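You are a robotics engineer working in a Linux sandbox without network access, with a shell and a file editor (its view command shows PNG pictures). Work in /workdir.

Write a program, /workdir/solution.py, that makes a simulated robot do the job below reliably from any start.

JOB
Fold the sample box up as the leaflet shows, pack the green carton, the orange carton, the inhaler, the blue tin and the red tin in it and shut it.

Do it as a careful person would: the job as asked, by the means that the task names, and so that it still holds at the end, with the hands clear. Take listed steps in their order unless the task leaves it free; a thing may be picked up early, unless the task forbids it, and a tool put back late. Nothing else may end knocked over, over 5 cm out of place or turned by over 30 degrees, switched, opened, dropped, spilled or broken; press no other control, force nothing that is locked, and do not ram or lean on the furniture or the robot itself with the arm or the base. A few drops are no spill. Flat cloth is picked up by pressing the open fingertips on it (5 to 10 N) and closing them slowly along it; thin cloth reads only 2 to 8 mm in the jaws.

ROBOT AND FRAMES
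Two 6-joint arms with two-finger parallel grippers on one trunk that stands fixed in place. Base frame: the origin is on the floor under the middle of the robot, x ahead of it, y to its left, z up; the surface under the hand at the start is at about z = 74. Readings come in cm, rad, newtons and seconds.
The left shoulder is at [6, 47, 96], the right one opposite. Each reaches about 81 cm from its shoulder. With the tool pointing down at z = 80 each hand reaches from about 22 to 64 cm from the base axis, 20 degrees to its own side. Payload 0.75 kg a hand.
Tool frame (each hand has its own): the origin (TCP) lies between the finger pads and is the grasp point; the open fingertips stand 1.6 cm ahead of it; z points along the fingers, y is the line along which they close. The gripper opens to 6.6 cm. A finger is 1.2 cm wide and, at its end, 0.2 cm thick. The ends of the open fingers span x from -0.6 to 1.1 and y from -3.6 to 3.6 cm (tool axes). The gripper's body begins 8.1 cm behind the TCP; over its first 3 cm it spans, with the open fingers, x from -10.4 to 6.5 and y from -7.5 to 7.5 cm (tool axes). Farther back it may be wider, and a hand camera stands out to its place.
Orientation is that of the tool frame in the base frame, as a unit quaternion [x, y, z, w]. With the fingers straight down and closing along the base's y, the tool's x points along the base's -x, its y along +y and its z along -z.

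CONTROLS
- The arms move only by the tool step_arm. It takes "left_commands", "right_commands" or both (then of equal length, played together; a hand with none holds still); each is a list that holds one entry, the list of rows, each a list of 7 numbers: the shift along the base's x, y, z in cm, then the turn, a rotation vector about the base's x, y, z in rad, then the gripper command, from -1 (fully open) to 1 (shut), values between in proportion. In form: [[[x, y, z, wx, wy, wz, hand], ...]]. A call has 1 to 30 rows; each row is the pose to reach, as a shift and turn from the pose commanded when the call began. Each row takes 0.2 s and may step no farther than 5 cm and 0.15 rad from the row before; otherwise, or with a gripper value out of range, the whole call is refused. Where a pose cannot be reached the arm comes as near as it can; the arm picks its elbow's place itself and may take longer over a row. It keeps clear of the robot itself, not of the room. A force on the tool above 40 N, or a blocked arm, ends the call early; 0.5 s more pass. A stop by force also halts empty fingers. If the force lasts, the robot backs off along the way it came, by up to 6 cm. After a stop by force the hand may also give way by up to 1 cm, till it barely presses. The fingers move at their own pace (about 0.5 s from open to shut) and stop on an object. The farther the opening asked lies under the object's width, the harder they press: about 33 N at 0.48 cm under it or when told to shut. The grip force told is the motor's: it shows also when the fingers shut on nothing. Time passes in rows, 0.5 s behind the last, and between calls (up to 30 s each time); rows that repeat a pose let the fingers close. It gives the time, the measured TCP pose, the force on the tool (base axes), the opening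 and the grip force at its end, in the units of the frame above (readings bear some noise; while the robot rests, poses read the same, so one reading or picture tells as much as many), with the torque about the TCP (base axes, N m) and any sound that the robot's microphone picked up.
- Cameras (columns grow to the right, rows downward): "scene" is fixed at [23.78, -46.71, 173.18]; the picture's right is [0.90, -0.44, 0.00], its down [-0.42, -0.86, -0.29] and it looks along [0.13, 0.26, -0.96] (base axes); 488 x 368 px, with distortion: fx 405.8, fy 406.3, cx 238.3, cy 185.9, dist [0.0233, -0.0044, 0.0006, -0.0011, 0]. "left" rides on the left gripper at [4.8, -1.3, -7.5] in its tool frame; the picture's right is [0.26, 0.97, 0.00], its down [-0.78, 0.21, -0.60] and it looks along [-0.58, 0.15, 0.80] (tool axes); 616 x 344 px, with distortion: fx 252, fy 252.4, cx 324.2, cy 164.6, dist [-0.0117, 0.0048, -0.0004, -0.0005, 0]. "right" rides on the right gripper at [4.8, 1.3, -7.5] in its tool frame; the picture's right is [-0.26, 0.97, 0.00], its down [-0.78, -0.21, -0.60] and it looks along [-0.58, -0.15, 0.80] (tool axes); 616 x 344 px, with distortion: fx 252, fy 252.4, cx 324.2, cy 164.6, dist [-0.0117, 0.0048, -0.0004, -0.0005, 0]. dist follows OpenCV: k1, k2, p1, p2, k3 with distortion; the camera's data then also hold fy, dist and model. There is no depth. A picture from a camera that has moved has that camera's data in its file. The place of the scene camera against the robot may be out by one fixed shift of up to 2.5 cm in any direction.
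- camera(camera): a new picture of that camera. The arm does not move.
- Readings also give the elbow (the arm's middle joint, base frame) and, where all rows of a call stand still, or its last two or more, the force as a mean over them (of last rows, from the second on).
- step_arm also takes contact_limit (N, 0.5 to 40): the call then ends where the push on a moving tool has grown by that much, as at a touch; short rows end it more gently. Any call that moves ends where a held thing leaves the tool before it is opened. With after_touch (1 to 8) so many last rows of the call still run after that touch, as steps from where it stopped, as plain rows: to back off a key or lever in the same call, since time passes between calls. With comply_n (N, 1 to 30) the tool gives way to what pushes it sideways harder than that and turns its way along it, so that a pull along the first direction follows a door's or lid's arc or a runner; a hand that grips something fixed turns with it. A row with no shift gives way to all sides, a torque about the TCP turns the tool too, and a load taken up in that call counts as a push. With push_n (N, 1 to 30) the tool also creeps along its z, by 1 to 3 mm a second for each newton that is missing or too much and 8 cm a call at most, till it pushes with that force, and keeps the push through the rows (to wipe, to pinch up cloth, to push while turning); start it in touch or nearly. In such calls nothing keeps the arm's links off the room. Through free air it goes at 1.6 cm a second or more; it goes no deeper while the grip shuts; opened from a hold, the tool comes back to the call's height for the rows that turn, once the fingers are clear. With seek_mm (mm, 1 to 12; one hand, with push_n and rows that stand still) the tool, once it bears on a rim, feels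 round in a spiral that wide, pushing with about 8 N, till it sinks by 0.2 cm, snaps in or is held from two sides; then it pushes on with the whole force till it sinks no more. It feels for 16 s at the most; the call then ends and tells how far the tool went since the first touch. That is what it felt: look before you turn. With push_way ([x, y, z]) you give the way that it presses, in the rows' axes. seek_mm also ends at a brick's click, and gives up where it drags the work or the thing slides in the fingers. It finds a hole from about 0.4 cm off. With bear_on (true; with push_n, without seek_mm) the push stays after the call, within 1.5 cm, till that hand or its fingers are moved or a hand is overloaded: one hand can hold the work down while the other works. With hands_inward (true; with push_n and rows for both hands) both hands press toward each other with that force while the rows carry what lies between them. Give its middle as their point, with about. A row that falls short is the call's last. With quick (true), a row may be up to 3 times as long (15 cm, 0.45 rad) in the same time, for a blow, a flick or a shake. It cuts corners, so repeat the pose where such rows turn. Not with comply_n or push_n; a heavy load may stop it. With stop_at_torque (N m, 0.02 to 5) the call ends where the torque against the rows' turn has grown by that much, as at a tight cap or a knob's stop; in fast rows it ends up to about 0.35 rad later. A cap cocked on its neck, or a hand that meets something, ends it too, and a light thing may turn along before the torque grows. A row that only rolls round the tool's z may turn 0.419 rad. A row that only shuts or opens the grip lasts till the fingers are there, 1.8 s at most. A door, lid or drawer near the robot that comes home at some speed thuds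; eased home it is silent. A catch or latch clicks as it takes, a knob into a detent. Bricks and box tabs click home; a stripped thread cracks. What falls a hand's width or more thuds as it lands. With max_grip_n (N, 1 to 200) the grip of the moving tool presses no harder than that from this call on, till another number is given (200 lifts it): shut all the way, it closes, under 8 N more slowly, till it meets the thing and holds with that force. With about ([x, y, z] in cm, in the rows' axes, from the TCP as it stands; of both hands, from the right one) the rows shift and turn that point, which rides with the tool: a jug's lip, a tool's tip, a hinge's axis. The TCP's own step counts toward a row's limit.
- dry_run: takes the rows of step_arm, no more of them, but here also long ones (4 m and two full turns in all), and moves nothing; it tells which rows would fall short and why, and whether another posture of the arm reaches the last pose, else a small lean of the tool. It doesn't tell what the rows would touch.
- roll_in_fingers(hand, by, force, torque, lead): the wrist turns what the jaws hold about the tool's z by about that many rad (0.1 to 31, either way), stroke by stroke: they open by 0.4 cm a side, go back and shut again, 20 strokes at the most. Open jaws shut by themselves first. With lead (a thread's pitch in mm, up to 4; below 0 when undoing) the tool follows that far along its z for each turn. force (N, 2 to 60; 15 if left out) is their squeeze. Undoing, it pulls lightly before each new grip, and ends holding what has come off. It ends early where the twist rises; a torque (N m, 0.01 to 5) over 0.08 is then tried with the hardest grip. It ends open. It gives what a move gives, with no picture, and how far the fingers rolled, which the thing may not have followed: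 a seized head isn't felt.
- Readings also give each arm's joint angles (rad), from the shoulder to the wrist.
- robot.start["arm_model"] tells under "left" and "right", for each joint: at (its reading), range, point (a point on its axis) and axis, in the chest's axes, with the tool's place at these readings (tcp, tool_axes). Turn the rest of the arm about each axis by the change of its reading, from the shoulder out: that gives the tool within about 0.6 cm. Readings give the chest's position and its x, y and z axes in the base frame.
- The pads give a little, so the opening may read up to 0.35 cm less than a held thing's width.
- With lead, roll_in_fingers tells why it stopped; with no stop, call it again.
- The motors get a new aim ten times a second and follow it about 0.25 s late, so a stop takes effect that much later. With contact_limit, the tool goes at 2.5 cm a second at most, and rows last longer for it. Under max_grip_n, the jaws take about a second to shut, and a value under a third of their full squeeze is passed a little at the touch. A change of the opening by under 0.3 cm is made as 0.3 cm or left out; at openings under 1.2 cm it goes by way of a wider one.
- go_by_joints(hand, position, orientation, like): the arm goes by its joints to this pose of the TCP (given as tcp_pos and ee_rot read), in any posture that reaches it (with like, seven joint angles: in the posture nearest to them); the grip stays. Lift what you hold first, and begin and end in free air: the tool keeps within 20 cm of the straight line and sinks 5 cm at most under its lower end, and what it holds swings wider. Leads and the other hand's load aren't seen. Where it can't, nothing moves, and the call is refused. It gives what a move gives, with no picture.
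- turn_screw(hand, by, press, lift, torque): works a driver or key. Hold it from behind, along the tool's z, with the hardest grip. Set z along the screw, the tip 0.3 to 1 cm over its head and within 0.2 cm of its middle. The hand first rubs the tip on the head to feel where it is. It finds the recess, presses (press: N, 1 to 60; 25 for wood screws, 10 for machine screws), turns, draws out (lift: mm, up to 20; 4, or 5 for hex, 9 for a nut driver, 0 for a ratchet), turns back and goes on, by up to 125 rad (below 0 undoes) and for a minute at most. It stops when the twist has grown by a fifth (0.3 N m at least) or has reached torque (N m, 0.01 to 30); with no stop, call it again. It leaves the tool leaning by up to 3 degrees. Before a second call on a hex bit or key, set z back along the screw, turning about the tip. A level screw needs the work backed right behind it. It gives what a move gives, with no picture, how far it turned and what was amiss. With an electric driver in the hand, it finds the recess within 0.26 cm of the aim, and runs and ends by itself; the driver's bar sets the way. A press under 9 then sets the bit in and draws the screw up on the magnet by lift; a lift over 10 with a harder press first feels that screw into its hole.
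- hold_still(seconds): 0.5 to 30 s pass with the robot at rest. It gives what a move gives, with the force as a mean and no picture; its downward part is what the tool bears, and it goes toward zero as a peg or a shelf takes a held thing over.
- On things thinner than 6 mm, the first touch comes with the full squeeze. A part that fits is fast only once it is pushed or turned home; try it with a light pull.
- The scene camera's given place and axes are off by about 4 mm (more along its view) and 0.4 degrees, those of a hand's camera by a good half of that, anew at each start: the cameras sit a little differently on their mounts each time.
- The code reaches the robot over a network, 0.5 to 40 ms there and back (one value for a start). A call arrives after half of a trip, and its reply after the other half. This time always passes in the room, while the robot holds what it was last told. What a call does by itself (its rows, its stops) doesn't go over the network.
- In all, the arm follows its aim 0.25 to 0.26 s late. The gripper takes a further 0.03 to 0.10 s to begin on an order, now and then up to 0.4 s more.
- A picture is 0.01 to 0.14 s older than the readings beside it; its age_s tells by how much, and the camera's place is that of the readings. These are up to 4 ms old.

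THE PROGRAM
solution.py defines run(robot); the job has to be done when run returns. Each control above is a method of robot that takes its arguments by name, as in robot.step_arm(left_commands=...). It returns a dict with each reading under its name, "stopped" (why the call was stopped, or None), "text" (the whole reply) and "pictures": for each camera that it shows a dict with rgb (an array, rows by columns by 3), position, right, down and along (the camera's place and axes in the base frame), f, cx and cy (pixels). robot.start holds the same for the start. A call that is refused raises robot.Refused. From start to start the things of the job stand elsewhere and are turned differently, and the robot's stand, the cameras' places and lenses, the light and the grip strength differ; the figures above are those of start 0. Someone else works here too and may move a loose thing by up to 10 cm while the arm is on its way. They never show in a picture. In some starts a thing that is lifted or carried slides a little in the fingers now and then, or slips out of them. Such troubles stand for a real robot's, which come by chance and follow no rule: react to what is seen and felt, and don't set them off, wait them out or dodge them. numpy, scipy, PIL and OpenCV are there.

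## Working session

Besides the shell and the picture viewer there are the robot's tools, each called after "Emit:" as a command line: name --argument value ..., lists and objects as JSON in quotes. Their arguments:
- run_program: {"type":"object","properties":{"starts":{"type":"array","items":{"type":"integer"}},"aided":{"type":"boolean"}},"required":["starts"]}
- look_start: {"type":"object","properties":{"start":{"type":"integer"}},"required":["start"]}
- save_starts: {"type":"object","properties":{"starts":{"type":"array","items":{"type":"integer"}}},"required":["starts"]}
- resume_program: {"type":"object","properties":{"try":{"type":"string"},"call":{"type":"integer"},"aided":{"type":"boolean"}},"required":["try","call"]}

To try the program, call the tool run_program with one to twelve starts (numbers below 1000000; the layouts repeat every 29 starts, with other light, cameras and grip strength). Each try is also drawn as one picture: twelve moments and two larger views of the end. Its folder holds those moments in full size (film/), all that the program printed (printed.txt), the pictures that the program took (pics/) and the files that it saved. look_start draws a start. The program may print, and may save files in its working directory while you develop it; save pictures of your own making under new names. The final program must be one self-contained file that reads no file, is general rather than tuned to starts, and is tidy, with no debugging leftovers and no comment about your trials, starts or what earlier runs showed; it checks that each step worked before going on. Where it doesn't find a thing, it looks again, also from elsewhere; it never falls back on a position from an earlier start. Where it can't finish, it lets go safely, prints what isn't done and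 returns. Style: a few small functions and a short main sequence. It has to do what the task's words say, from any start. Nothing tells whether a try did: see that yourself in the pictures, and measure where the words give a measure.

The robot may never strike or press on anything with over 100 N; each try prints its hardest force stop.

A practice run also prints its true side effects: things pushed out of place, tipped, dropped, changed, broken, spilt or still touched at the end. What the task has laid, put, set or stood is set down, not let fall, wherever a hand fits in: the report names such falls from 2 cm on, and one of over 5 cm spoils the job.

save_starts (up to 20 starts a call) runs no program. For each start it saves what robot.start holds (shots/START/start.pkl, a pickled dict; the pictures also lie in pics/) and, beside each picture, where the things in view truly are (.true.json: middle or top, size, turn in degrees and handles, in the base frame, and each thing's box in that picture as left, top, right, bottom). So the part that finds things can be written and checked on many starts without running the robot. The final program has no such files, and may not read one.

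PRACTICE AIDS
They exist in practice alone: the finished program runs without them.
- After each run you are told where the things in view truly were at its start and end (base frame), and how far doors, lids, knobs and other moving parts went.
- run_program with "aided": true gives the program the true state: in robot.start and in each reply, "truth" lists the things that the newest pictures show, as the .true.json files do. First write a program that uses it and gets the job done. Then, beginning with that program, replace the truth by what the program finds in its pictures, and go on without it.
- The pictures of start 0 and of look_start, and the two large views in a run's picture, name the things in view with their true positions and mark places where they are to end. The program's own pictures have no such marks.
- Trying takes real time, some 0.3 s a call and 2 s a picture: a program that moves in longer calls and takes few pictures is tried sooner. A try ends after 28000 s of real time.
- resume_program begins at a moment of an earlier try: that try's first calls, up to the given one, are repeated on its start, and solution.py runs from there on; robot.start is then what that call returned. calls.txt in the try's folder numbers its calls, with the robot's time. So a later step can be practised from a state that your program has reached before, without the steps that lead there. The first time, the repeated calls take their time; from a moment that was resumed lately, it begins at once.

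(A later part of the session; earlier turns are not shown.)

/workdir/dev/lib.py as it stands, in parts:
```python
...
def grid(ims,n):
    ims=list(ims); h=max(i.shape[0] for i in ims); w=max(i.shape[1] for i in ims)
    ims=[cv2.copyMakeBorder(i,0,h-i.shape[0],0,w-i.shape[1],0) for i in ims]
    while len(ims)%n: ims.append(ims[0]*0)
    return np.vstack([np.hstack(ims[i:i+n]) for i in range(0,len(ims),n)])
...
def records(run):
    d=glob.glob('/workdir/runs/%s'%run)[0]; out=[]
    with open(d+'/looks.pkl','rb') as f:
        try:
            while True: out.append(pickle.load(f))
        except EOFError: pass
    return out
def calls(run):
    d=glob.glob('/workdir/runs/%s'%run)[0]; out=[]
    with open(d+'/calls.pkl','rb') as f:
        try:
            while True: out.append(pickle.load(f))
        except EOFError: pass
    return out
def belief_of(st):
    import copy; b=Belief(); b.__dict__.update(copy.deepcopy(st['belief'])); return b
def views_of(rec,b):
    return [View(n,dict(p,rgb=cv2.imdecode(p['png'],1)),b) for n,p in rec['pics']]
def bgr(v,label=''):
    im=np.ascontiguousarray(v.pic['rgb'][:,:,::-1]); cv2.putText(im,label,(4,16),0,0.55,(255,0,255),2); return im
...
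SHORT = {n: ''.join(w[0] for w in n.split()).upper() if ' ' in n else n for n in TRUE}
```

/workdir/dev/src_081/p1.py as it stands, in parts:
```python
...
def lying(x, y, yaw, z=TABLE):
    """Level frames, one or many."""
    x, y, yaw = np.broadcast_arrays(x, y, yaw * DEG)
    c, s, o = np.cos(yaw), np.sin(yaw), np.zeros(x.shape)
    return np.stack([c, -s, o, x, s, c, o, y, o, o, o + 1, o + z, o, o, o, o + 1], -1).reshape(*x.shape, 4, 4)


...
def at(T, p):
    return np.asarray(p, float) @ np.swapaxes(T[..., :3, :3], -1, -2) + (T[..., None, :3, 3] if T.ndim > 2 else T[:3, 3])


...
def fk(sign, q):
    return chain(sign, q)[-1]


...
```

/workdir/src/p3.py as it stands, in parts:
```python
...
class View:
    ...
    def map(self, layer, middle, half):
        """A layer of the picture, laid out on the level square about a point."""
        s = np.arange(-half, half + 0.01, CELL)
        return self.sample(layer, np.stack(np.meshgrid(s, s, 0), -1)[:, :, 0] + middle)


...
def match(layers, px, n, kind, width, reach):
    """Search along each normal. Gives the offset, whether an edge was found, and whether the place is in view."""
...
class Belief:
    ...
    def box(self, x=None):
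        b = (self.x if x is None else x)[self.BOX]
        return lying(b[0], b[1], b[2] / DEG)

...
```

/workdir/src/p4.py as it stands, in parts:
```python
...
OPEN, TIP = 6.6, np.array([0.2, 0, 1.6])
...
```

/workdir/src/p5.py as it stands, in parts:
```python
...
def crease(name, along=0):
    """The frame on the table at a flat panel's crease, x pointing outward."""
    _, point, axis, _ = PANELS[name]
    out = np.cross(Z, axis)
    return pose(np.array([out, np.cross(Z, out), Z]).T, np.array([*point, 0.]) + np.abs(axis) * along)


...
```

View /workdir/runs/082_start1/film.png

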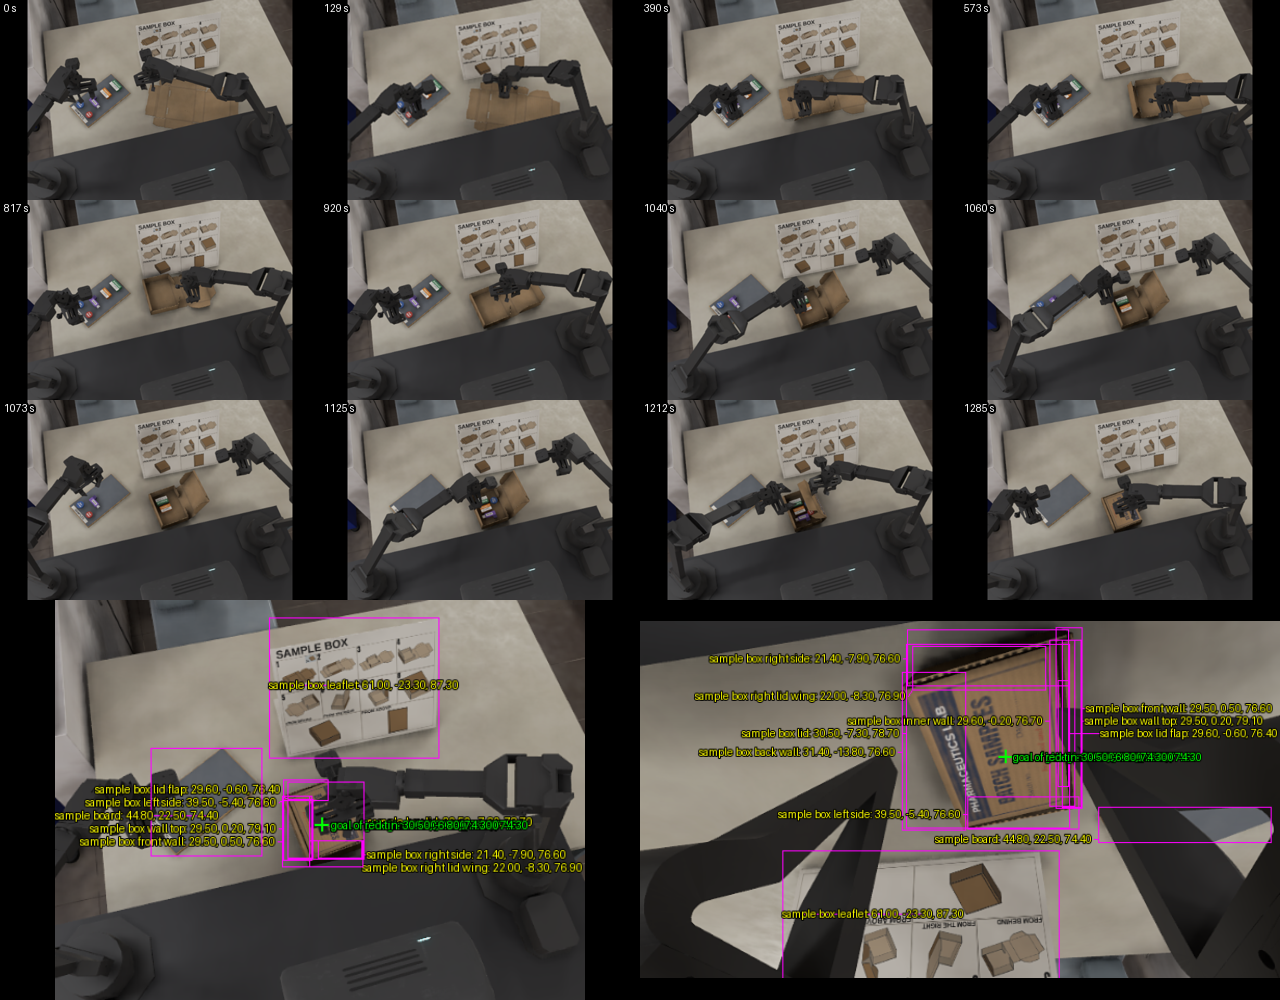

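```bash
cd /workdir/dev && python cl.py 082_start13 236 300 'near side' | cut -c1-190
```

```text
237.7 r travel n7  (6.2 0.1 4.7) (-0.4 0.1 4.8) w6.60 g0 F(-1 -1 4) [41.8 -31.2 4.0 t0] FS=81 FFE=-6 FBE=-9 NS=29 
238.6 r stroke n2  (5.1 0.1 1.5) (-1.5 0.1 1.5) w6.60 g0 F(5 2 3) [41.8 -31.2 4.0 t0]  
239.3 r land n1  (4.8 -0.0 1.0) (-1.8 -0.0 1.0) w6.60 g0 F(4 2 3) [41.8 -31.2 4.0 t0]  
240.8 r press n5 push=4 (5.2 0.2 0.3) (-1.3 0.2 0.3) w6.53 g0 F(2 2 16) [41.8 -31.2 4.0 t0]  
241.7 r press n2  (5.2 0.1 0.3) (-1.4 0.2 0.3) w6.53 g0 F(2 1 24) [41.8 -31.2 4.0 t0]  
243.2 r press n5 push=15 max_=11 (4.7 0.1 0.4) (-1.3 0.1 0.3) w5.95 g0 F(2 2 20) [41.6 -31.2 4.6 t0]  
246.7 r press n15 push=15 (2.5 0.1 3.4) (-0.1 0.2 0.5) w3.89 g10 F(5 2 18) [42.0 -31.2 4.6 t0] NS=74 
249.1 r press n9 push=3 max_=200 (6.5 0.2 0.8) (-0.1 0.2 0.3) w6.60 g0 F(-5 -3 -1) [41.7 -31.3 4.0 t0] NS=38 
249.8 r stroke n1  (6.0 -0.2 3.0) (-0.6 -0.2 3.0) w6.60 g0 F(-4 -1 -5) [41.7 -31.3 4.0 t0]  
251.7 r travel n7  (3.0 -9.0 13.4) (-3.6 -9.0 13.4) w6.60 g0 F(6 5 -1) [41.7 -31.3 4.0 t0] FFE=-7 
254.9 r travel n7  (5.5 -0.1 4.9) (-1.1 -0.1 5.0) w6.60 g0 F(-1 -1 3) [41.7 -31.3 4.0 t0]  
255.8 r stroke n2  (4.7 -0.2 1.6) (-1.9 -0.2 1.6) w6.60 g0 F(5 1 3) [41.7 -31.3 4.0 t0]  
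256.5 r land n1  (4.5 -0.1 1.0) (-2.1 -0.1 1.0) w6.60 g0 F(-1 -1 3) [41.7 -31.3 4.0 t0]  
258.0 r press n5 push=4 (4.9 0.1 0.3) (-1.7 0.1 0.3) w6.55 g0 F(1 1 11) [41.7 -31.3 4.0 t0]  
258.9 r press n2  (5.0 0.1 0.3) (-1.6 0.1 0.2) w6.60 g0 F(3 1 19) [41.7 -31.3 4.0 t0]  
260.6 r press n5 push=15 max_=11 (4.3 0.1 0.4) (-1.7 0.1 0.3) w5.98 g1 F(4 1 21) [41.6 -31.3 4.0 t0]  
264.1 r press n15 push=15 (2.1 0.0 3.5) (-0.4 0.0 0.7) w3.86 g8 F(12 3 19) [41.6 -31.3 4.6 t0] NS=79 
264.9 r press n9 push=3 max_=200 (2.7 0.1 3.9) (-0.4 0.1 0.3) w4.73 g0 F(0 1 4) [41.8 -31.3 4.6 t0] NS=67 STOP
266.0 r let_go n2 max_=200 (3.3 0.1 4.8) (-0.5 0.1 0.4) w5.86 g0 F(1 1 23) [41.8 -31.3 4.6 t0] NS=41 
266.7 r let_go n1  (3.6 0.1 5.8) (-0.4 0.1 1.0) w6.24 g0 F(-6 -2 -6) [42.0 -31.3 4.0 t1] back=-1 
268.0 r let_go n4  (3.6 0.2 13.6) (-0.5 0.2 8.9) w6.24 g0 F(-0 -1 -4) [42.1 -31.4 4.0 t2]  
277.8 r let_go n2 max_=200 (3.9 0.2 13.9) (-0.5 0.2 8.9) w6.60 g0 F(3 0 -1) [42.5 -31.3 4.0 t4]  
278.5 r let_go n1  (3.9 0.1 14.9) (-0.4 0.1 10.0) w6.60 g0 F(-0 -1 -6) [42.6 -31.3 4.0 t4]  
279.8 r let_go n4  (3.9 0.2 22.9) (-0.5 0.1 18.0) w6.60 g0 F(-1 -1 -6) [42.4 -31.4 3.4 t4]  
281.5 l travel n6  (4.2 -37.4 22.4) (-2.4 -37.9 22.1) w6.60 g0 F(5 -7 -3) [42.5 -31.3 3.4 t4]  
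288.0 r travel n30  (3.1 0.5 25.1) (-3.5 0.5 25.1) w6.60 g0 F(8 -3 2) [24.4 -60.4 173.2 t60]  
289.7 l travel n6  (-13.4 65.8 22.6) (-7.0 67.6 22.3) w6.60 g0 F(-6 7 -3) [24.4 -60.4 173.2 t60]  
```

```bash
cd /workdir/dev && python cl.py 082_start2 374 470 'top' | cut -c1-170 | grep -v travel
```

```text
378.5 r stroke n2  (-0.6 0.1 1.7) (6.0 0.1 1.2) w6.56 g0 F(0 -1 3) [41.3 -32.5 0.0 t0]  
379.2 r land n1  (-0.7 -0.0 1.2) (5.9 0.0 0.7) w6.56 g0 F(-4 6 3) [41.3 -32.5 0.0 t0]  
380.8 r press n5 push=4 (-0.8 0.3 0.5) (5.6 0.3 -0.0) w6.50 g0 F(-2 3 9) [41.3 -32.5 0.0 t0]  
382.1 r press n4 push=4 (-1.2 0.4 0.6) (5.3 0.4 0.1) w6.59 g1 F(11 -8 6) [41.3 -32.5 0.0 t0]  
383.2 r press n3 push=4 (-1.3 0.1 0.6) (5.3 0.1 0.0) w6.59 g1 F(12 -9 8) [41.2 -32.6 0.6 t0]  
384.3 r press n3 push=4 (-1.2 0.3 0.6) (5.4 0.3 0.0) w6.59 g1 F(13 -8 6) [41.2 -32.9 0.6 t0]  
385.2 r press n2  (-1.2 0.2 0.6) (5.3 0.3 0.1) w6.59 g1 F(8 -4 17) [41.2 -32.9 0.6 t0]  
387.3 r press n8 push=15 max_=11 (-0.9 0.3 0.3) (5.2 0.3 0.2) w6.11 g6 F(9 -6 16) [41.2 -32.9 0.6 t0] top=2 inner=1 
390.8 r press n15 push=15 (-0.5 0.1 0.4) (2.9 0.1 4.0) w4.96 g0 F(1 -1 17) [41.2 -33.1 0.6 t0] top=5 inner=3 
393.1 r press n9 push=3 max_=200 (-0.4 0.1 0.3) (6.0 -0.0 0.6) w6.37 g0 F(-4 7 2) [41.1 -33.5 1.1 t0]  
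393.9 r stroke n1  (0.1 -0.5 3.1) (6.5 -0.6 3.1) w6.37 g0 F(-0 -1 -5) [41.1 -33.5 1.1 t0]  
399.7 r stroke n2  (-0.6 -0.2 1.8) (5.7 -0.2 1.2) w6.37 g0 F(1 -1 3) [41.1 -33.5 1.1 t0]  
400.4 r land n1  (-0.7 0.0 1.1) (5.6 -0.0 0.6) w6.37 g0 F(-2 2 2) [41.1 -33.5 1.1 t0]  
402.4 r press n5 push=4 (-0.9 0.1 0.5) (5.6 0.1 -0.0) w6.50 g0 F(0 0 14) [41.1 -33.5 1.1 t0]  
403.6 r press n3 push=4 (-1.3 0.3 0.6) (5.3 0.2 0.1) w6.59 g0 F(10 -7 4) [41.1 -33.5 1.1 t0]  
404.7 r press n3 push=4 (-1.4 0.3 0.6) (5.2 0.3 0.0) w6.59 g0 F(11 -6 8) [41.1 -33.5 1.1 t0]  
405.6 r press n2 push=4 (-1.3 0.3 0.5) (5.2 0.4 0.0) w6.59 g0 F(12 -7 6) [41.1 -33.7 1.1 t0]  
406.5 r press n2  (-1.3 0.3 0.5) (5.2 0.4 0.1) w6.59 g0 F(10 -6 16) [41.1 -33.7 1.1 t0]  
409.1 r press n8 push=15 max_=11 (-0.9 0.3 0.3) (5.2 0.3 0.2) w6.14 g7 F(6 -3 16) [41.1 -33.7 1.1 t0] top=6 inner=4 
411.4 r press n15 push=15 (0.1 0.2 0.5) (3.5 0.3 4.1) w4.93 g2 F(1 -2 1) [41.1 -34.3 1.1 t0] top=23 inner=33 NBE=65 STOP
414.0 r press n8 push=3 max_=200 (-0.1 0.3 0.3) (6.5 0.3 0.6) w6.56 g0 F(-6 6 3) [40.9 -34.7 1.1 t0] top=6 inner=12 
414.8 r stroke n1  (0.5 -0.4 3.3) (7.1 -0.4 3.2) w6.56 g0 F(0 0 -5) [40.9 -34.7 1.1 t0]  
420.7 r stroke n2  (-0.8 0.1 1.4) (5.7 0.1 1.3) w6.56 g0 F(0 -1 3) [40.9 -34.7 1.1 t0]  
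421.4 r land n1  (-0.8 0.1 0.9) (5.7 0.1 0.8) w6.56 g0 F(-0 -0 2) [40.9 -34.7 1.1 t0]  
422.9 r press n5 push=4 (-0.9 0.2 0.3) (5.6 0.2 0.2) w6.59 g0 F(-1 0 12) [40.9 -34.7 1.1 t0]  
423.8 r press n2  (-1.0 0.2 0.4) (5.6 0.2 0.3) w6.59 g1 F(-3 4 21) [40.9 -34.7 1.1 t0]  
425.3 r press n5 push=15 max_=11 (-1.0 0.2 0.3) (5.0 0.2 0.4) w5.98 g3 F(3 -4 18) [40.9 -34.7 1.1 t0]  
428.8 r press n15 push=15 (0.0 0.1 0.5) (3.2 0.1 3.9) w4.67 g3 F(4 -3 16) [40.9 -35.3 1.7 t0] top=23 inner=43 FFE=65 FBE=68 NFE=70 
431.2 r press n9 push=3 max_=200 (-0.1 0.1 0.4) (6.4 0.1 0.7) w6.56 g0 F(-5 6 3) [40.8 -35.6 1.7 t0] top=7 inner=18 
431.9 r stroke n1  (0.5 -0.4 3.1) (7.1 -0.4 3.1) w6.56 g0 F(1 -1 -6) [40.8 -35.6 1.7 t0]  
437.9 r stroke n2  (-1.1 -0.0 1.5) (5.4 -0.0 1.5) w6.56 g0 F(1 -1 3) [40.8 -35.6 1.7 t0]  
438.6 r land n1  (-1.3 0.2 0.9) (5.3 0.2 0.8) w6.56 g0 F(-4 5 3) [40.8 -35.6 1.7 t0]  
440.1 r press n5 push=4 (-1.2 0.2 0.3) (5.4 0.2 0.2) w6.59 g0 F(-0 -0 12) [40.8 -35.6 1.7 t0]  
441.0 r press n2  (-1.2 0.1 0.3) (5.4 0.1 0.3) w6.59 g1 F(-1 -0 24) [40.8 -35.6 1.7 t0]  
442.5 r press n5 push=15 max_=11 (-1.1 0.2 0.3) (4.8 0.2 0.4) w5.92 g1 F(3 -4 18) [40.8 -35.6 1.7 t0] top=8 
446.0 r press n15 push=15 (0.2 -0.0 0.6) (3.1 0.0 3.7) w4.29 g3 F(1 -1 18) [40.8 -36.5 2.3 t0] top=20 inner=53 
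448.3 r press n9 push=3 max_=200 (0.2 0.2 0.5) (6.5 0.2 0.8) w6.40 g0 F(-3 6 2) [40.7 -36.6 2.3 t0] top=7 inner=25 
449.0 r stroke n1  (0.5 -0.4 3.2) (6.9 -0.5 3.2) w6.40 g0 F(-0 -0 -5) [40.7 -36.6 2.3 t0]  
455.0 r stroke n2  (-1.3 0.1 1.4) (5.1 0.1 1.3) w6.40 g0 F(1 -1 3) [40.7 -36.6 2.3 t0]  
455.7 r land n1  (-1.3 0.0 1.0) (5.1 0.0 1.0) w6.40 g0 F(1 -1 4) [40.7 -36.6 2.3 t0]  
457.2 r press n5 push=4 (-1.5 0.2 0.3) (4.9 0.2 0.3) w6.40 g0 F(-1 3 12) [40.7 -36.6 2.3 t0]  
458.1 r press n2  (-1.4 0.2 0.3) (5.0 0.2 0.2) w6.43 g1 F(1 -0 22) [40.7 -36.6 2.3 t0]  
459.8 r press n5 push=15 max_=11 (-1.5 0.2 0.4) (4.5 0.2 0.5) w5.92 g0 F(3 -2 18) [40.7 -36.6 2.3 t0]  
463.4 r press n15 push=15 (-0.3 0.3 0.8) (0.1 0.3 1.1) w0.51 g4 F(1 0 10) [40.7 -36.6 2.3 t0] top=15 inner=121 FFE=70 
465.8 r press n9 push=3 max_=200 (-0.5 0.2 0.8) (6.1 0.1 1.1) w6.59 g0 F(-3 3 2) [40.6 -36.9 2.9 t0] top=9 inner=60 FFE=66 
466.5 r stroke n1  (0.1 -0.3 3.5) (6.7 -0.4 3.5) w6.59 g0 F(-1 -0 -5) [40.6 -36.9 2.9 t0]  
```

```bash
cd /workdir/dev && cat > vs.py <<'E'
"""vs.py RUN crease : strokes of a panel: state after closing, after tilting, at rest"""
from lib import *
import glob
name=sys.argv[2]; C=crease(name); keys=['top','inner'] if name=='top' else [SHORT[name]]
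for d in sorted(glob.glob('/workdir/runs/%s_start*'%sys.argv[1])):
    run=d.split('/')[-1]; recs=records(run); cs=calls(run); out=[]
    cs=list(cs)
    for i,(t,nm,kw,r,br,who) in enumerate(cs):
        if kw.get('max_grip_n')!=11 or 'right_commands' not in kw: continue
        st=max([q for q in recs if q['after']['t']<=t],key=lambda q:q['after']['t'])['after']; b=belief_of(st)
        def info(k):
            t,nm,kw,r,br,who=cs[k]; m=re.match(r'\((\S+) (\S+) (\S+)\) tilt (\S+) (.*)',br)
            B=lying(*map(float,m.groups()[:3])); a=dict(x.split('=') for x in m[5].split())
            return B,a,r
        B0=[info(k)[0] for k in range(i-12,i) if cs[k][0]<=st['t']+0.1 or k==i-12][-1]; off=inv(B0)@b.box()
        def show(k):
            B,a,r=info(k); T=inv(B@off@C)@fk(1,np.delete(r['right_joint angles'],2)+b.x[:6]); w=r['right_gripper_width']
            P=sorted([at(T,TIP-Y*w/2),at(T,TIP+Y*w/2)],key=lambda p:p[0])
            return P,'x%.1f w%.2f g%2.0f %s%s'%(P[0][0],w,r['right_grip_force'],'/'.join(a.get(q,'0') for q in keys),'S'*bool(r['stopped']))
        P,_=show(i)
        if abs(P[0][0]+1.5)>2 or abs(P[0][1])>4 or P[1][0]<2: continue
        if name=='top' and int(info(i)[1].get('front',0))>8: continue
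        out.append('%s t%.0f | %s | %s | %s | %s'%(run[4:],t,show(i-1)[1],show(i)[1],show(i+1)[1],show(i+3)[1].split()[-1]))
    print('\n'.join(out))
E
python vs.py 082 top; echo; python vs.py 080 top
```

```text
start1 t442 | x-1.1 w6.60 g 1 0/0 | x-0.8 w6.16 g10 1/0 | x-0.3 w5.15 g 0 14/1S | 14/1
start1 t458 | x-0.8 w6.58 g 0 14/1 | x-0.8 w6.03 g 3 14/1 | x0.2 w4.84 g 2 49/13S | 22/1
start1 t475 | x-1.2 w6.60 g 0 22/1 | x-1.2 w6.09 g 8 22/2 | x-0.9 w4.73 g 8 68/14 | 28/2
start1 t492 | x-1.5 w6.56 g 0 28/2 | x-1.3 w6.01 g 4 29/2 | x-0.5 w0.20 g33 128/8 | 64/4
start10 t415 | x-1.2 w6.59 g 1 1/1 | x-0.9 w6.17 g13 2/1 | x0.5 w4.94 g 0 15/2S | 11/2
start10 t433 | x-1.1 w6.44 g 1 11/2 | x-1.0 w6.10 g 8 13/3 | x0.1 w4.84 g 2 48/15S | 21/3
start10 t450 | x-1.3 w6.59 g 0 21/3 | x-1.3 w6.08 g 7 21/4 | x-1.0 w4.68 g 8 67/17 | 25/3
start10 t468 | x-1.3 w6.47 g 1 26/3 | x-1.4 w5.82 g 1 28/4 | x-0.4 w0.31 g 5 122/12 | 60/6
start12 t410 | x-1.2 w6.59 g 1 0/0 | x-0.8 w6.11 g 9 2/1 | x0.1 w4.98 g 5 36/14S | 11/0
start12 t428 | x-1.0 w6.59 g 0 11/0 | x-1.0 w6.22 g10 13/0 | x0.1 w5.00 g 2 46/12S | 20/1
start12 t444 | x-1.2 w6.59 g 0 20/1 | x-1.2 w6.07 g 3 20/2 | x-0.0 w4.62 g 6 59/11 | 29/2
start12 t462 | x-1.6 w6.59 g 0 29/2 | x-1.6 w5.92 g 2 32/3 | x-0.5 w0.27 g10 123/9 | 61/3

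start2 t387 | x-1.2 w6.59 g 1 0/0 | x-0.9 w6.11 g 6 2/1 | x-0.5 w4.96 g 0 5/3 | 5/3
start2 t409 | x-1.3 w6.59 g 0 5/3 | x-0.9 w6.14 g 7 6/4 | x0.1 w4.93 g 2 23/33S | 6/12
start2 t425 | x-0.9 w6.59 g 1 6/12 | x-1.0 w5.98 g 3 6/12 | x0.0 w4.67 g 3 23/43 | 7/18
start2 t442 | x-1.1 w6.59 g 1 7/18 | x-1.1 w5.92 g 1 8/18 | x0.2 w4.29 g 3 20/53 | 7/25
start2 t460 | x-1.4 w6.43 g 1 7/25 | x-1.4 w5.92 g 0 7/25 | x-0.2 w0.51 g 4 15/121 | 9/60
start4 t401 | x-1.3 w6.60 g 0 1/1 | x-0.9 w6.08 g 9 2/1 | x-0.1 w5.01 g 0 13/0S | 13/0
start4 t418 | x-1.1 w6.60 g 0 13/0 | x-1.1 w6.19 g10 14/1 | x0.1 w4.94 g 0 22/4S | 16/4
start4 t435 | x-1.1 w6.60 g 0 16/4 | x-1.1 w5.98 g 4 17/4 | x-0.0 w4.63 g 3 54/14S | 26/4
start4 t451 | x-1.4 w6.50 g 0 26/4 | x-1.5 w5.97 g 0 26/4 | x-0.6 w1.24 g 1 108/14 | 54/5
start4 t469 | x-3.2 w6.60 g 0 54/5 | x-3.3 w5.87 g 0 54/5 | x-2.5 w0.92 g12 148/6 | 74/5
start6 t398 | x-1.4 w6.60 g 0 0/0 | x-0.9 w6.14 g10 2/1 | x-0.3 w5.04 g 0 13/0S | 13/0
start6 t414 | x-0.9 w6.43 g 0 13/0 | x-0.9 w6.02 g 8 13/0 | x0.0 w4.92 g 5 47/13S | 19/1
start6 t431 | x-1.0 w6.38 g 1 19/1 | x-1.0 w5.93 g 2 19/1 | x-0.1 w4.75 g 4 55/12 | 26/2
start6 t448 | x-1.4 w6.48 g 0 26/2 | x-1.4 w5.93 g 1 26/2 | x-0.8 w2.64 g 0 95/12 | 47/3
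start6 t466 | x-2.6 w6.60 g 0 47/3 | x-2.7 w6.00 g 0 47/3 | x-1.4 w0.72 g 8 132/6 | 67/3
start7 t416 | x-1.2 w6.60 g 0 0/0 | x-0.6 w6.12 g 7 1/0 | x-0.0 w4.72 g 0 8/2 | 8/2
start7 t435 | x-1.2 w6.60 g 0 7/2 | x-0.7 w6.08 g 7 8/2 | x0.2 w4.84 g 5 40/20 | 16/4
start7 t453 | x-1.2 w6.60 g 0 16/4 | x-1.1 w6.19 g 6 16/6 | x0.3 w4.59 g 0 43/20S | 16/6
start7 t470 | x-1.2 w6.60 g 0 16/6 | x-1.2 w6.22 g 7 18/6 | x0.2 w4.53 g 0 44/22 | 21/7
start7 t487 | x-1.5 w6.60 g 0 21/7 | x-1.4 w6.18 g 6 21/8 | x0.0 w4.30 g 3 57/20S | 26/8
start7 t502 | x-1.6 w6.43 g 1 26/8 | x-1.7 w6.03 g 2 28/8 | x-0.5 w0.23 g22 123/14 | 61/9
start8 t400 | x-1.2 w6.60 g 0 0/1 | x-0.8 w6.09 g10 2/1 | x-0.1 w5.04 g 0 13/0S | 13/0
start8 t416 | x-1.0 w6.45 g 1 13/0 | x-0.9 w6.15 g 8 13/0 | x-0.2 w5.07 g 3 48/13 | 22/0
start8 t434 | x-1.2 w6.60 g 2 22/0 | x-1.4 w6.09 g 7 22/1 | x-0.1 w4.59 g 1 57/14S | 27/3
start8 t451 | x-1.4 w6.48 g 0 27/3 | x-1.4 w6.03 g 0 27/3 | x-0.4 w0.60 g 0 115/12 | 57/4
start8 t469 | x-3.4 w6.60 g 0 57/4 | x-3.5 w5.85 g 0 57/4 | x-2.8 w0.99 g14 151/6 | 76/4
start9 t406 | x-1.2 w6.59 g 1 1/1 | x-0.9 w6.26 g11 2/1 | x-0.3 w5.15 g 0 15/0S | 15/0
start9 t422 | x-0.9 w6.59 g 0 15/0 | x-0.9 w6.05 g 6 15/1 | x-0.1 w4.93 g 4 51/13 | 24/1
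start9 t440 | x-1.2 w6.41 g 1 24/1 | x-1.2 w6.01 g 2 24/1 | x-0.0 w4.50 g 8 61/11 | 30/2
start9 t458 | x-1.6 w6.59 g 0 30/2 | x-1.6 w6.01 g 0 31/2 | x-0.4 w0.29 g13 122/11 | 61/3
start9 t476 | x-3.4 w6.59 g 0 61/3 | x-3.5 w5.87 g 0 61/3 | x-2.0 w0.83 g 6 145/6 | 72/3

start0 t424 | x-1.1 w6.57 g 1 0/0 | x-0.7 w6.04 g10 1/0 | x-0.0 w4.18 g 0 11/2S | 11/2
start0 t441 | x-0.8 w6.38 g 0 11/2 | x-0.8 w6.08 g 8 11/2 | x0.2 w4.94 g10 42/15 | 18/3
start0 t459 | x-0.8 w6.38 g 0 18/3 | x-0.8 w5.85 g 3 18/3 | x0.1 w4.64 g 9 53/16 | 25/4
start0 t477 | x-1.2 w6.38 g 0 25/4 | x-1.1 w5.81 g 2 25/4 | x0.1 w4.29 g10 63/14 | 32/5
start0 t495 | x-1.7 w6.61 g 1 32/5 | x-1.7 w5.97 g 1 32/5 | x-1.0 w1.14 g 0 115/14 | 57/5
start0 t512 | x-3.5 w6.61 g 1 57/5 | x-3.5 w5.89 g 0 57/5 | x-2.7 w1.06 g 7 147/10 | 74/5
start0 t532 | x-2.7 w6.61 g 0 57/3 | x-2.3 w5.81 g 0 57/3 | x-1.9 w0.91 g 7 144/8 | 76/5
start11 t412 | x-1.2 w6.61 g 1 0/0 | x-0.7 w6.13 g10 2/1 | x0.1 w3.89 g 0 13/1S | 13/1
start11 t428 | x-0.9 w6.61 g 0 13/1 | x-0.9 w6.13 g 7 13/1 | x0.0 w4.90 g 9 47/14 | 21/1
start11 t446 | x-1.2 w6.61 g 0 21/1 | x-1.3 w6.08 g 7 21/2 | x0.1 w4.45 g 9 60/12 | 30/2
start11 t463 | x-1.5 w6.47 g 1 26/2 | x-1.5 w6.08 g 2 28/2 | x-0.4 w0.25 g13 123/10 | 61/3
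start14 t462 | x-1.2 w6.57 g 0 0/0 | x-0.8 w6.08 g 9 1/0 | x-0.1 w1.30 g 0 4/4 | 4/4
start14 t481 | x-1.3 w6.57 g 0 4/4 | x-0.9 w6.17 g13 5/5 | x0.2 w4.80 g 8 16/40 | 6/17
start14 t498 | x-1.1 w6.39 g 1 6/17 | x-1.2 w6.04 g 0 7/17 | x-0.6 w2.20 g 0 18/98 | 8/48
start14 t515 | x-3.0 w6.57 g 0 8/48 | x-3.0 w5.89 g 0 8/50 | x-1.5 w0.87 g 9 10/144 | 8/72
start14 t534 | x-3.4 w6.60 g 1 6/55 | x-3.1 w5.95 g 0 6/55 | x-1.9 w0.93 g 9 9/148 | 8/77
start14 t554 | x-3.2 w6.60 g 0 6/59 | x-2.9 w5.92 g 0 6/59 | x-2.3 w1.08 g 6 16/146 | 8/102

start21 t447 | x-1.3 w6.57 g 0 0/1 | x-0.9 w6.11 g 8 2/1 | x-0.1 w3.93 g 0 13/-1S | 13/-1
start21 t465 | x-1.2 w6.57 g 0 13/-1 | x-0.9 w5.94 g 1 14/0 | x0.0 w4.79 g 9 50/13 | 23/0
start21 t482 | x-1.0 w6.50 g 0 23/0 | x-1.0 w5.87 g 0 23/0 | x-0.0 w4.49 g 9 59/12 | 29/1
start21 t500 | x-1.3 w6.44 g 1 29/1 | x-1.3 w5.84 g 0 29/1 | x-0.5 w0.26 g25 125/9 | 63/2
start25 t454 | x-1.1 w6.60 g 0 1/0 | x-0.7 w6.00 g 6 1/1 | x0.0 w3.94 g 0 12/1S | 12/1
start25 t470 | x-0.8 w6.58 g 0 12/1 | x-0.8 w6.00 g 4 12/1 | x-0.0 w4.90 g10 46/14 | 21/1
start25 t487 | x-1.1 w6.60 g 0 21/1 | x-1.1 w6.00 g 0 21/1 | x-0.0 w4.54 g10 57/13 | 28/2
start25 t504 | x-1.3 w6.60 g 0 28/2 | x-1.3 w6.00 g 0 28/2 | x0.0 w3.92 g 9 67/13 | 34/3
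start25 t521 | x-1.6 w6.56 g 0 34/3 | x-1.5 w5.88 g 0 34/3 | x-0.7 w0.76 g 0 117/12 | 60/4
start25 t538 | x-3.4 w6.60 g 0 60/4 | x-3.4 w6.02 g 0 60/4 | x-2.5 w1.16 g 4 141/10 | 72/4
start25 t577 | x-3.0 w6.60 g 0 58/1 | x-2.6 w5.74 g 0 58/1 | x-1.5 w0.40 g 9 144/1 | 78/4
start3 t389 | x-1.1 w6.60 g 0 0/0 | x-0.6 w6.11 g 9 2/1 | x0.5 w0.62 g 0 10/0 | 8/0
start3 t408 | x-1.2 w6.60 g 0 8/0 | x-0.8 w6.17 g12 9/0 | x0.1 w4.87 g11 42/15 | 18/1
start3 t426 | x-0.8 w6.39 g 0 18/1 | x-0.8 w5.92 g 4 18/1 | x0.1 w4.71 g 9 53/14 | 25/3
start3 t443 | x-1.4 w6.57 g 0 25/3 | x-1.3 w6.11 g 5 25/3 | x-0.8 w2.01 g 0 106/12 | 52/4
start3 t461 | x-2.8 w6.60 g 1 52/4 | x-2.8 w5.89 g 1 52/4 | x-1.4 w0.68 g 3 136/9 | 68/4
start5 t371 | x-1.2 w6.60 g 0 0/0 | x-0.8 w6.20 g11 2/1 | x0.5 w0.00 g21 10/0 | 8/0
start5 t390 | x-1.2 w6.57 g 0 8/0 | x-0.9 w6.10 g 7 10/0 | x0.3 w4.91 g 9 44/15 | 19/1
start5 t408 | x-0.9 w6.55 g 1 19/1 | x-0.9 w5.92 g 2 19/2 | x0.2 w4.60 g 9 50/17 | 23/3
start5 t425 | x-1.0 w6.44 g 1 23/3 | x-0.9 w5.92 g 1 23/3 | x0.2 w4.36 g10 56/17 | 26/5
start5 t442 | x-1.6 w6.60 g 0 26/5 | x-1.6 w5.98 g 2 29/5 | x-0.2 w0.27 g11 125/10 | 64/6
```

```bash
cd /workdir/dev && sed -n 1,60p lib.py; grep -n "" ../runs/082_start12/log.txt | sed -n '/== pack/,$p' | cut -c1-160 | head -24
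```

```text
import glob,os,sys,pickle,json,time
for _f in sorted(glob.glob('/workdir/src/p[0-9].py')): exec(compile(open(_f).read(),_f,'exec'),globals())
np.set_printoptions(precision=2,suppress=True,linewidth=170)
def things(n):
    T={}
    for f in glob.glob(f'/workdir/shots/{n}/pics/*.true.json'):
        for t in json.load(open(f))['things']: T[t['name']]=t
    return T
def grid(ims,n):
    ims=list(ims); h=max(i.shape[0] for i in ims); w=max(i.shape[1] for i in ims)
    ims=[cv2.copyMakeBorder(i,0,h-i.shape[0],0,w-i.shape[1],0) for i in ims]
    while len(ims)%n: ims.append(ims[0]*0)
    return np.vstack([np.hstack(ims[i:i+n]) for i in range(0,len(ims),n)])
def xyw(T): return '(%5.1f %5.1f %4.0f)'%(T[0,3],T[1,3],heading(T))
def records(run):
    d=glob.glob('/workdir/runs/%s'%run)[0]; out=[]
    with open(d+'/looks.pkl','rb') as f:
        try:
            while True: out.append(pickle.load(f))
        except EOFError: pass
    return out
def calls(run):
    d=glob.glob('/workdir/runs/%s'%run)[0]; out=[]
    with open(d+'/calls.pkl','rb') as f:
        try:
            while True: out.append(pickle.load(f))
        except EOFError: pass
    return out
def belief_of(st):
    import copy; b=Belief(); b.__dict__.update(copy.deepcopy(st['belief'])); return b
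def views_of(rec,b):
    return [View(n,dict(p,rgb=cv2.imdecode(p['png'],1)),b) for n,p in rec['pics']]
def bgr(v,label=''):
    im=np.ascontiguousarray(v.pic['rgb'][:,:,::-1]); cv2.putText(im,label,(4,16),0,0.55,(255,0,255),2); return im
def load_pic(f):
    j=json.load(open(f[:-4]+'.json')); j=j.get('camera',j) if isinstance(j.get('camera'),dict) else j
    j['rgb']=cv2.imread(f)[:,:,::-1].copy(); return j

TRUE = {'front': 'front wall', 'top': 'wall top', 'inner': 'inner wall', 'back': 'back wall', 'lid': 'lid', 'flap': 'lid flap'}
for _a, _b in (('far', 'left'), ('near', 'right')):
    TRUE.update({_a + ' side': _b + ' side', _a + ' front ear': _b + ' front ear', _a + ' back ear': _b + ' back ear', _a + ' wing': _b + ' lid wing'})
SHORT = {n: ''.join(w[0] for w in n.split()).upper() if ' ' in n else n for n in TRUE}
154:== pack the samples 1096
155:  locate 1106.5 green carton (47.0 37.0 -15.0) in box (15.2 48.9 -13.7) off (1.0 -0.1 -2.0) z 75.8 tilt 0
156:  locate 1110.3 green carton (47.0 37.0 -13.0) in box (15.2 48.9 -11.7) off (1.0 -0.1 0.0) z 75.8 tilt 0
157:> take green carton (np.int64(-20), np.int64(0), np.int64(0), np.int64(-20), np.float64(1.2), np.float64(1.3), np.float64(0.6))
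158:  opening 3.46 dz 0.85
159:look 1135.2 (30.9 -11.5 -1.3) off (1.0 -0.2 -0.1) front=90 top=81 inner=98 back=42 lid=24 flap=48(-5) FS=89 FFE=90 FBE=85 FW=91 NS=89 NFE=90 NBE=90 NW=95 | 
160:  locate 1135.2 green carton (35.5 -9.6 -91.3) in box (4.5 2.0 -90.0) off (0.1 0.9 -1.3) z 75.2 tilt 0
161:  locate 1135.2 orange carton (45.5 30.2 -14.0) in box (13.7 42.1 -12.7) off (1.1 -0.4 -1.0) z 75.8 tilt 0
162:  locate 1139.8 orange carton (45.5 30.5 -14.0) in box (13.7 42.3 -12.7) off (1.1 -0.2 -1.0) z 75.8 tilt 0
163:> take orange carton (np.int64(-20), np.int64(0), np.int64(0), np.int64(-20), np.float64(1.2), np.float64(2.0), np.float64(1.0))
164:  opening 3.07 dz 1.26
165:look 1164.1 (31.0 -11.8 -1.3) off (1.0 -0.2 -0.1) front=90 top=82 inner=98 back=42 lid=24 flap=48(-6) FS=89 FFE=90 FBE=85(+3) FW=91 NS=89 NFE=90 NBE=90 NW=9
166:  locate 1164.1 orange carton (33.4 -9.8 86.7) in box (2.3 2.0 88.0) off (0.5 3.1 176.7) z 75.2 tilt 0
167:  locate 1164.1 inhaler (41.0 16.0 -49.0) in box (9.4 28.0 -47.7) off (0.6 1.2 -9.0) z 75.8 tilt 0
168:  locate 1167.8 inhaler (41.0 15.2 -40.0) in box (9.4 27.2 -38.7) off (1.1 0.6 0.0) z 75.8 tilt 0
169:> take inhaler (np.int64(10), np.int64(0), np.int64(0), np.int64(10), np.float64(1.4), np.float64(2.0), np.float64(2.8))
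170:  opening 2.31 dz 0.66
171:look 1190.7 (30.8 -12.0 -1.3) off (0.8 -0.5 -0.1) front=90 top=82 inner=98 back=42 lid=24 flap=48(-5) FS=89 FFE=90 FBE=85(+3) FW=91 NS=89 NFE=90 NBE=90 NW=9
172:look 1210.3 (30.7 -12.3 -1.2) off (0.7 -0.8 -0.1) front=90 top=82 inner=98 back=42 lid=24 flap=48(-5) FS=89 FFE=90 FBE=85(+3) FW=91 NS=89 NFE=90 NBE=90 NW=9
173:  locate 1210.3 blue tin (36.2 14.0 161.0) in box (5.0 26.4 162.2) off (0.9 1.4 -162.0) z 75.5 tilt 20
174:  locate 1216.1 blue tin (36.2 13.0 161.0) in box (5.0 25.4 162.2) off (1.5 0.6 -162.0) z 75.5 tilt 20
175:> take blue tin (np.int64(-30), np.int64(180), np.int64(0), np.int64(-30), np.float64(1.0), np.float64(0.6), np.float64(1.6))
176:  opening 0.0 dz 2.16
177:look 1227.6 (30.9 -11.9 -1.8) off (0.9 -0.3 -0.6) front=90 top=82 inner=98 back=42 lid=24 flap=48(-4) FS=89 FFE=90 FBE=85(+3) FW=91(+3) NS=89 NFE=90 NBE=90 
```

```bash
cd /workdir && for n in 1 4 6 7 8 9 10; do echo "#$n"; python dev/lg.py 082_start$n | sed -n '/== pack/,$p' | sed -E 's/ in box \([-0-9. ]+\) off/ off/; s/ z 75.[0-9] tilt 0//' | grep -E "take|!|STOP|DONE|shut" | sed -E 's/^ +[0-9.]+ //' | cut -c1-190; done
```

```text
#1
green carton (50.8 12.8 -150.0) off (-0.3 0.7 -0.0) take green carton (-20, 0, 0, -20, 1.2, 1.2, 2.0) opening 3.48 dz 0.65  t1015;
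orange carton (47.5 18.5 -152.0) off (-0.4 0.7 -2.0) take orange carton (20, 0, 0, 20, 1.2, 2.0, 1.8) opening 3.08 dz 0.48  t1040;
inhaler (43.8 24.0 -150.0) off (-0.3 0.8 -0.0) take inhaler (-10, 0, 0, -10, 1.4, 2.0, 1.6) opening 2.31 dz 0.55  t1097;
blue tin (44.2 32.0 30.0) off (-0.6 0.9 -180.0) take blue tin (-30, 280, 0, -30, 1.0, 1.1, 1.5) opening 3.63 dz 0.90  t1124;
red tin (37.8 28.0 30.0) off (-0.3 1.1 -180.0) take red tin (-30, 260, 0, -30, 1.0, 2.0, 1.8) opening 3.23 dz 0.97  t1155;
== shut the lid 1155 lower_lid tuck_flap !1205.7[r force at 40 N lower] FAILED in tuck_flap a move was stopped top=88(-6) inner=92(+6) back=50 lid=45 @31,-8,7 share 0.93 again t1228; lower_l
DONE 1285
#4
green carton (46.0 31.2 -43.0) off (0.3 -0.2 -2.0) take green carton (-20, 0, 0, -20, 1.2, 1.3, 0.2) opening 3.45 dz 2.14  t1007;
orange carton (41.2 26.2 -43.0) off (-0.0 -0.5 -2.0) take orange carton (10, 0, 0, 10, 1.4, 1.9, 0.2) opening 3.08 dz 1.92  t1040;
inhaler (37.2 21.0 -41.0) off (-0.1 -0.2 -1.0) take inhaler (10, 0, 0, 10, 1.4, 2.0, 2.7) opening 2.31 dz 0.54  t1100;  t1119;
blue tin (29.8 18.5 47.0) off (-0.0 -0.2 88.0) take blue tin (-20, 260, 0, -30, 1.2, 1.1, 0.4) opening 3.64 dz 0.70  t1145;
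red tin (35.2 14.0 47.0) off (-0.3 -0.0 87.0) take red tin (-30, 240, 0, -30, 1.0, 2.0, 1.1) opening 3.24 dz 0.92  t1168;
== shut the lid 1168 lower_lid tuck_flap back=88 lid=94 flap=85 t1220;
DONE 1220
#6
green carton (55.8 18.5 -41.0) off (0.5 0.1 -0.0) take green carton (-20, 0, 0, -20, 1.2, 1.3, 0.3) opening 3.48 dz 0.36  t1085;
orange carton (51.5 13.5 -41.0) off (0.6 0.1 -0.0) take orange carton (-20, 0, 0, -20, 1.2, 2.0, 0.3) opening 3.07 dz 0.52  t1108;
inhaler (47.5 8.2 -39.0) off (0.6 0.3 2.0) take inhaler (0, 0, 0, 10, 1.5, 2.0, 2.7) opening 2.33 dz 0.64  t1137;  t1156;
blue tin (39.8 6.0 137.0) off (0.4 0.4 178.0) take blue tin (-30, 180, 0, -30, 1.0, 1.5, 0.3) opening 3.67 dz 0.21  t1184;
red tin (45.2 1.0 137.0) off (0.4 0.2 178.0) take red tin (-30, 160, 0, -30, 1.0, 2.0, 0.1) opening 3.29 dz 0.33  t1207;
== shut the lid 1207 lower_lid tuck_flap back=88 lid=94(-8) flap=86 FBE=90(-8) t1263;
DONE 1263
#7
green carton (52.8 7.5 -125.0) off (0.1 0.5 -2.0) take green carton (20, 0, -9, 20, 0.7, 1.3, 1.2) opening 3.63 dz 0.39  t1018;  t1037;
orange carton (47.2 11.0 -125.0) off (0.1 0.6 -2.0) take orange carton (10, 0, 0, 10, 1.4, 2.0, 1.1) opening 3.08 dz 1.49  t1059;
inhaler (41.2 14.2 -123.0) off (0.1 0.6 -0.0) take inhaler (-10, 0, 0, -10, 1.4, 2.0, 2.4) opening 2.31 dz 1.18  t1088;
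blue tin (38.0 21.8 55.0) off (-0.2 0.6 178.0) take blue tin (-30, 300, 0, -30, 1.0, 1.5, 1.8) opening 3.58 dz 1.34  t1111;
red tin (33.8 15.2 55.0) off (0.1 0.5 178.0) take red tin (-30, 220, 0, -30, 1.0, 2.0, 1.3) opening 3.24 dz 1.41  t1136;
== shut the lid 1136 lower_lid tuck_flap back=88 lid=94 flap=86 FBE=89 t1185;
DONE 1185
#8
green carton (49.5 6.5 -150.0) off (-0.2 -0.6 1.0) take green carton (-20, 0, 0, -20, 1.0, 1.2, 2.2) opening 3.48 dz 0.70  t998;
orange carton (46.2 12.2 -152.0) off (-0.1 -0.6 -1.0) take orange carton (10, 0, 0, 10, 1.4, 1.8, 1.6) opening 3.09 dz 1.27  t1023;
inhaler (42.2 17.8 -150.0) off (0.2 -0.5 1.0) take inhaler (-10, 0, 0, -10, 1.4, 2.0, 1.9) opening 2.31 dz 1.44  t1054;
blue tin (43.0 25.8 32.0) off (-0.3 -0.3 -177.0) take blue tin (-20, 300, 0, -30, 1.2, 1.2, 0.1) opening 3.63 dz 1.27  t1081;
red tin (36.2 22.0 32.0) off (0.1 -0.4 -177.0) take red tin (-30, 240, 0, -30, 1.0, 2.0, 1.5) opening 3.27 dz 1.05  t1108;
== shut the lid 1108 lower_lid tuck_flap back=88 lid=94 flap=85 FBE=90 t1164;
DONE 1164
#9
green carton (44.5 4.2 -170.0) off (-0.9 0.1 -1.0) take green carton (-20, 0, 0, -20, 1.2, 1.2, 2.0) opening 3.46 dz 1.15  t1012;
orange carton (43.0 10.8 -168.0) off (-0.7 0.1 1.0) take orange carton (20, 0, 0, 20, 1.2, 2.0, 1.8) opening 3.06 dz 0.87  t1038;
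orange carton (33.4 -9.8 87.8) off (-0.0 2.9 178.8) take orange carton (-20, 0, 0, -20, 1.2, 2.0, 0.1) opening 0.0 dz 4.14  t1058;
inhaler (41.2 17.2 -168.0) off (-0.6 0.2 1.0) take inhaler (-10, 0, 0, -10, 1.4, 2.0, 1.5) opening 2.3 dz 0.92  t1086;
blue tin (44.2 24.8 14.0) off (-0.8 0.1 -177.0) take blue tin (-30, 340, 0, -30, 1.0, 1.1, 1.5) opening 3.64 dz 1.00  t1113;
red tin (37.0 23.0 14.0) off (-0.8 0.5 -177.0) take red tin (-30, 260, 0, -30, 1.0, 2.0, 1.5) opening 3.24 dz 0.92  t1142;
== shut the lid 1142 lower_lid tuck_flap back=88 lid=95 flap=84 FBE=89 t1197;
DONE 1197
#10
green carton (54.5 15.5 -130.0) off (-0.4 -0.0 -1.0) take green carton (-20, 0, 0, -20, 1.2, 1.2, 2.3) opening 3.47 dz 0.69  t1049;
orange carton (49.2 19.8 -134.0) off (-0.2 -0.3 -5.0) take orange carton (10, 0, 0, 10, 1.4, 1.8, 1.4) opening 3.15 dz 0.59  t1076;
inhaler (43.8 23.5 -128.0) off (-0.1 -0.0 1.0) take inhaler (-10, 0, 0, -10, 1.4, 1.7, 2.1) opening 2.31 dz 0.79  t1104;
blue tin (41.0 31.0 52.0) off (-0.0 -0.1 -179.0) take blue tin (-30, 320, 0, -30, 1.0, 1.4, 1.9) opening 3.64 dz 0.41  t1133;
red tin (36.5 25.2 52.0) off (-0.1 0.0 -179.0) take red tin (-30, 220, 0, -30, 1.0, 2.0, 1.6) opening 3.26 dz 0.73  t1162;
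== shut the lid 1162 lower_lid tuck_flap back=88 lid=94 flap=86 FBE=89 t1218;
DONE 1218
```

```bash
cd /workdir/dev && cat > v1.py <<'E'
"""v1.py RUN t [t..] : the pictures of the records nearest to these times"""
from lib import *
recs=records(sys.argv[1]); ims=[]; cams=[a for a in sys.argv[2:] if a in('left','right','scene')] or ['left','scene']
for t in [float(a) for a in sys.argv[2:] if a not in('left','right','scene')]:
    r=min([r for r in recs if r['pics']],key=lambda r:abs(r['after']['t']-t)); b=belief_of(r['after'])
    for v in views_of(r,b):
        if v.name in cams: ims.append(bgr(v,'%s %.0f'%(v.name,r['after']['t'])))
cv2.imwrite('/tmp/v.png',grid(ims[:12],2 if len(ims)<5 else 3))
E
python v1.py 082_start12 1110 1139.8 1164.1 1167.8 1190.7 1216 left
```

```text
(no output)
```

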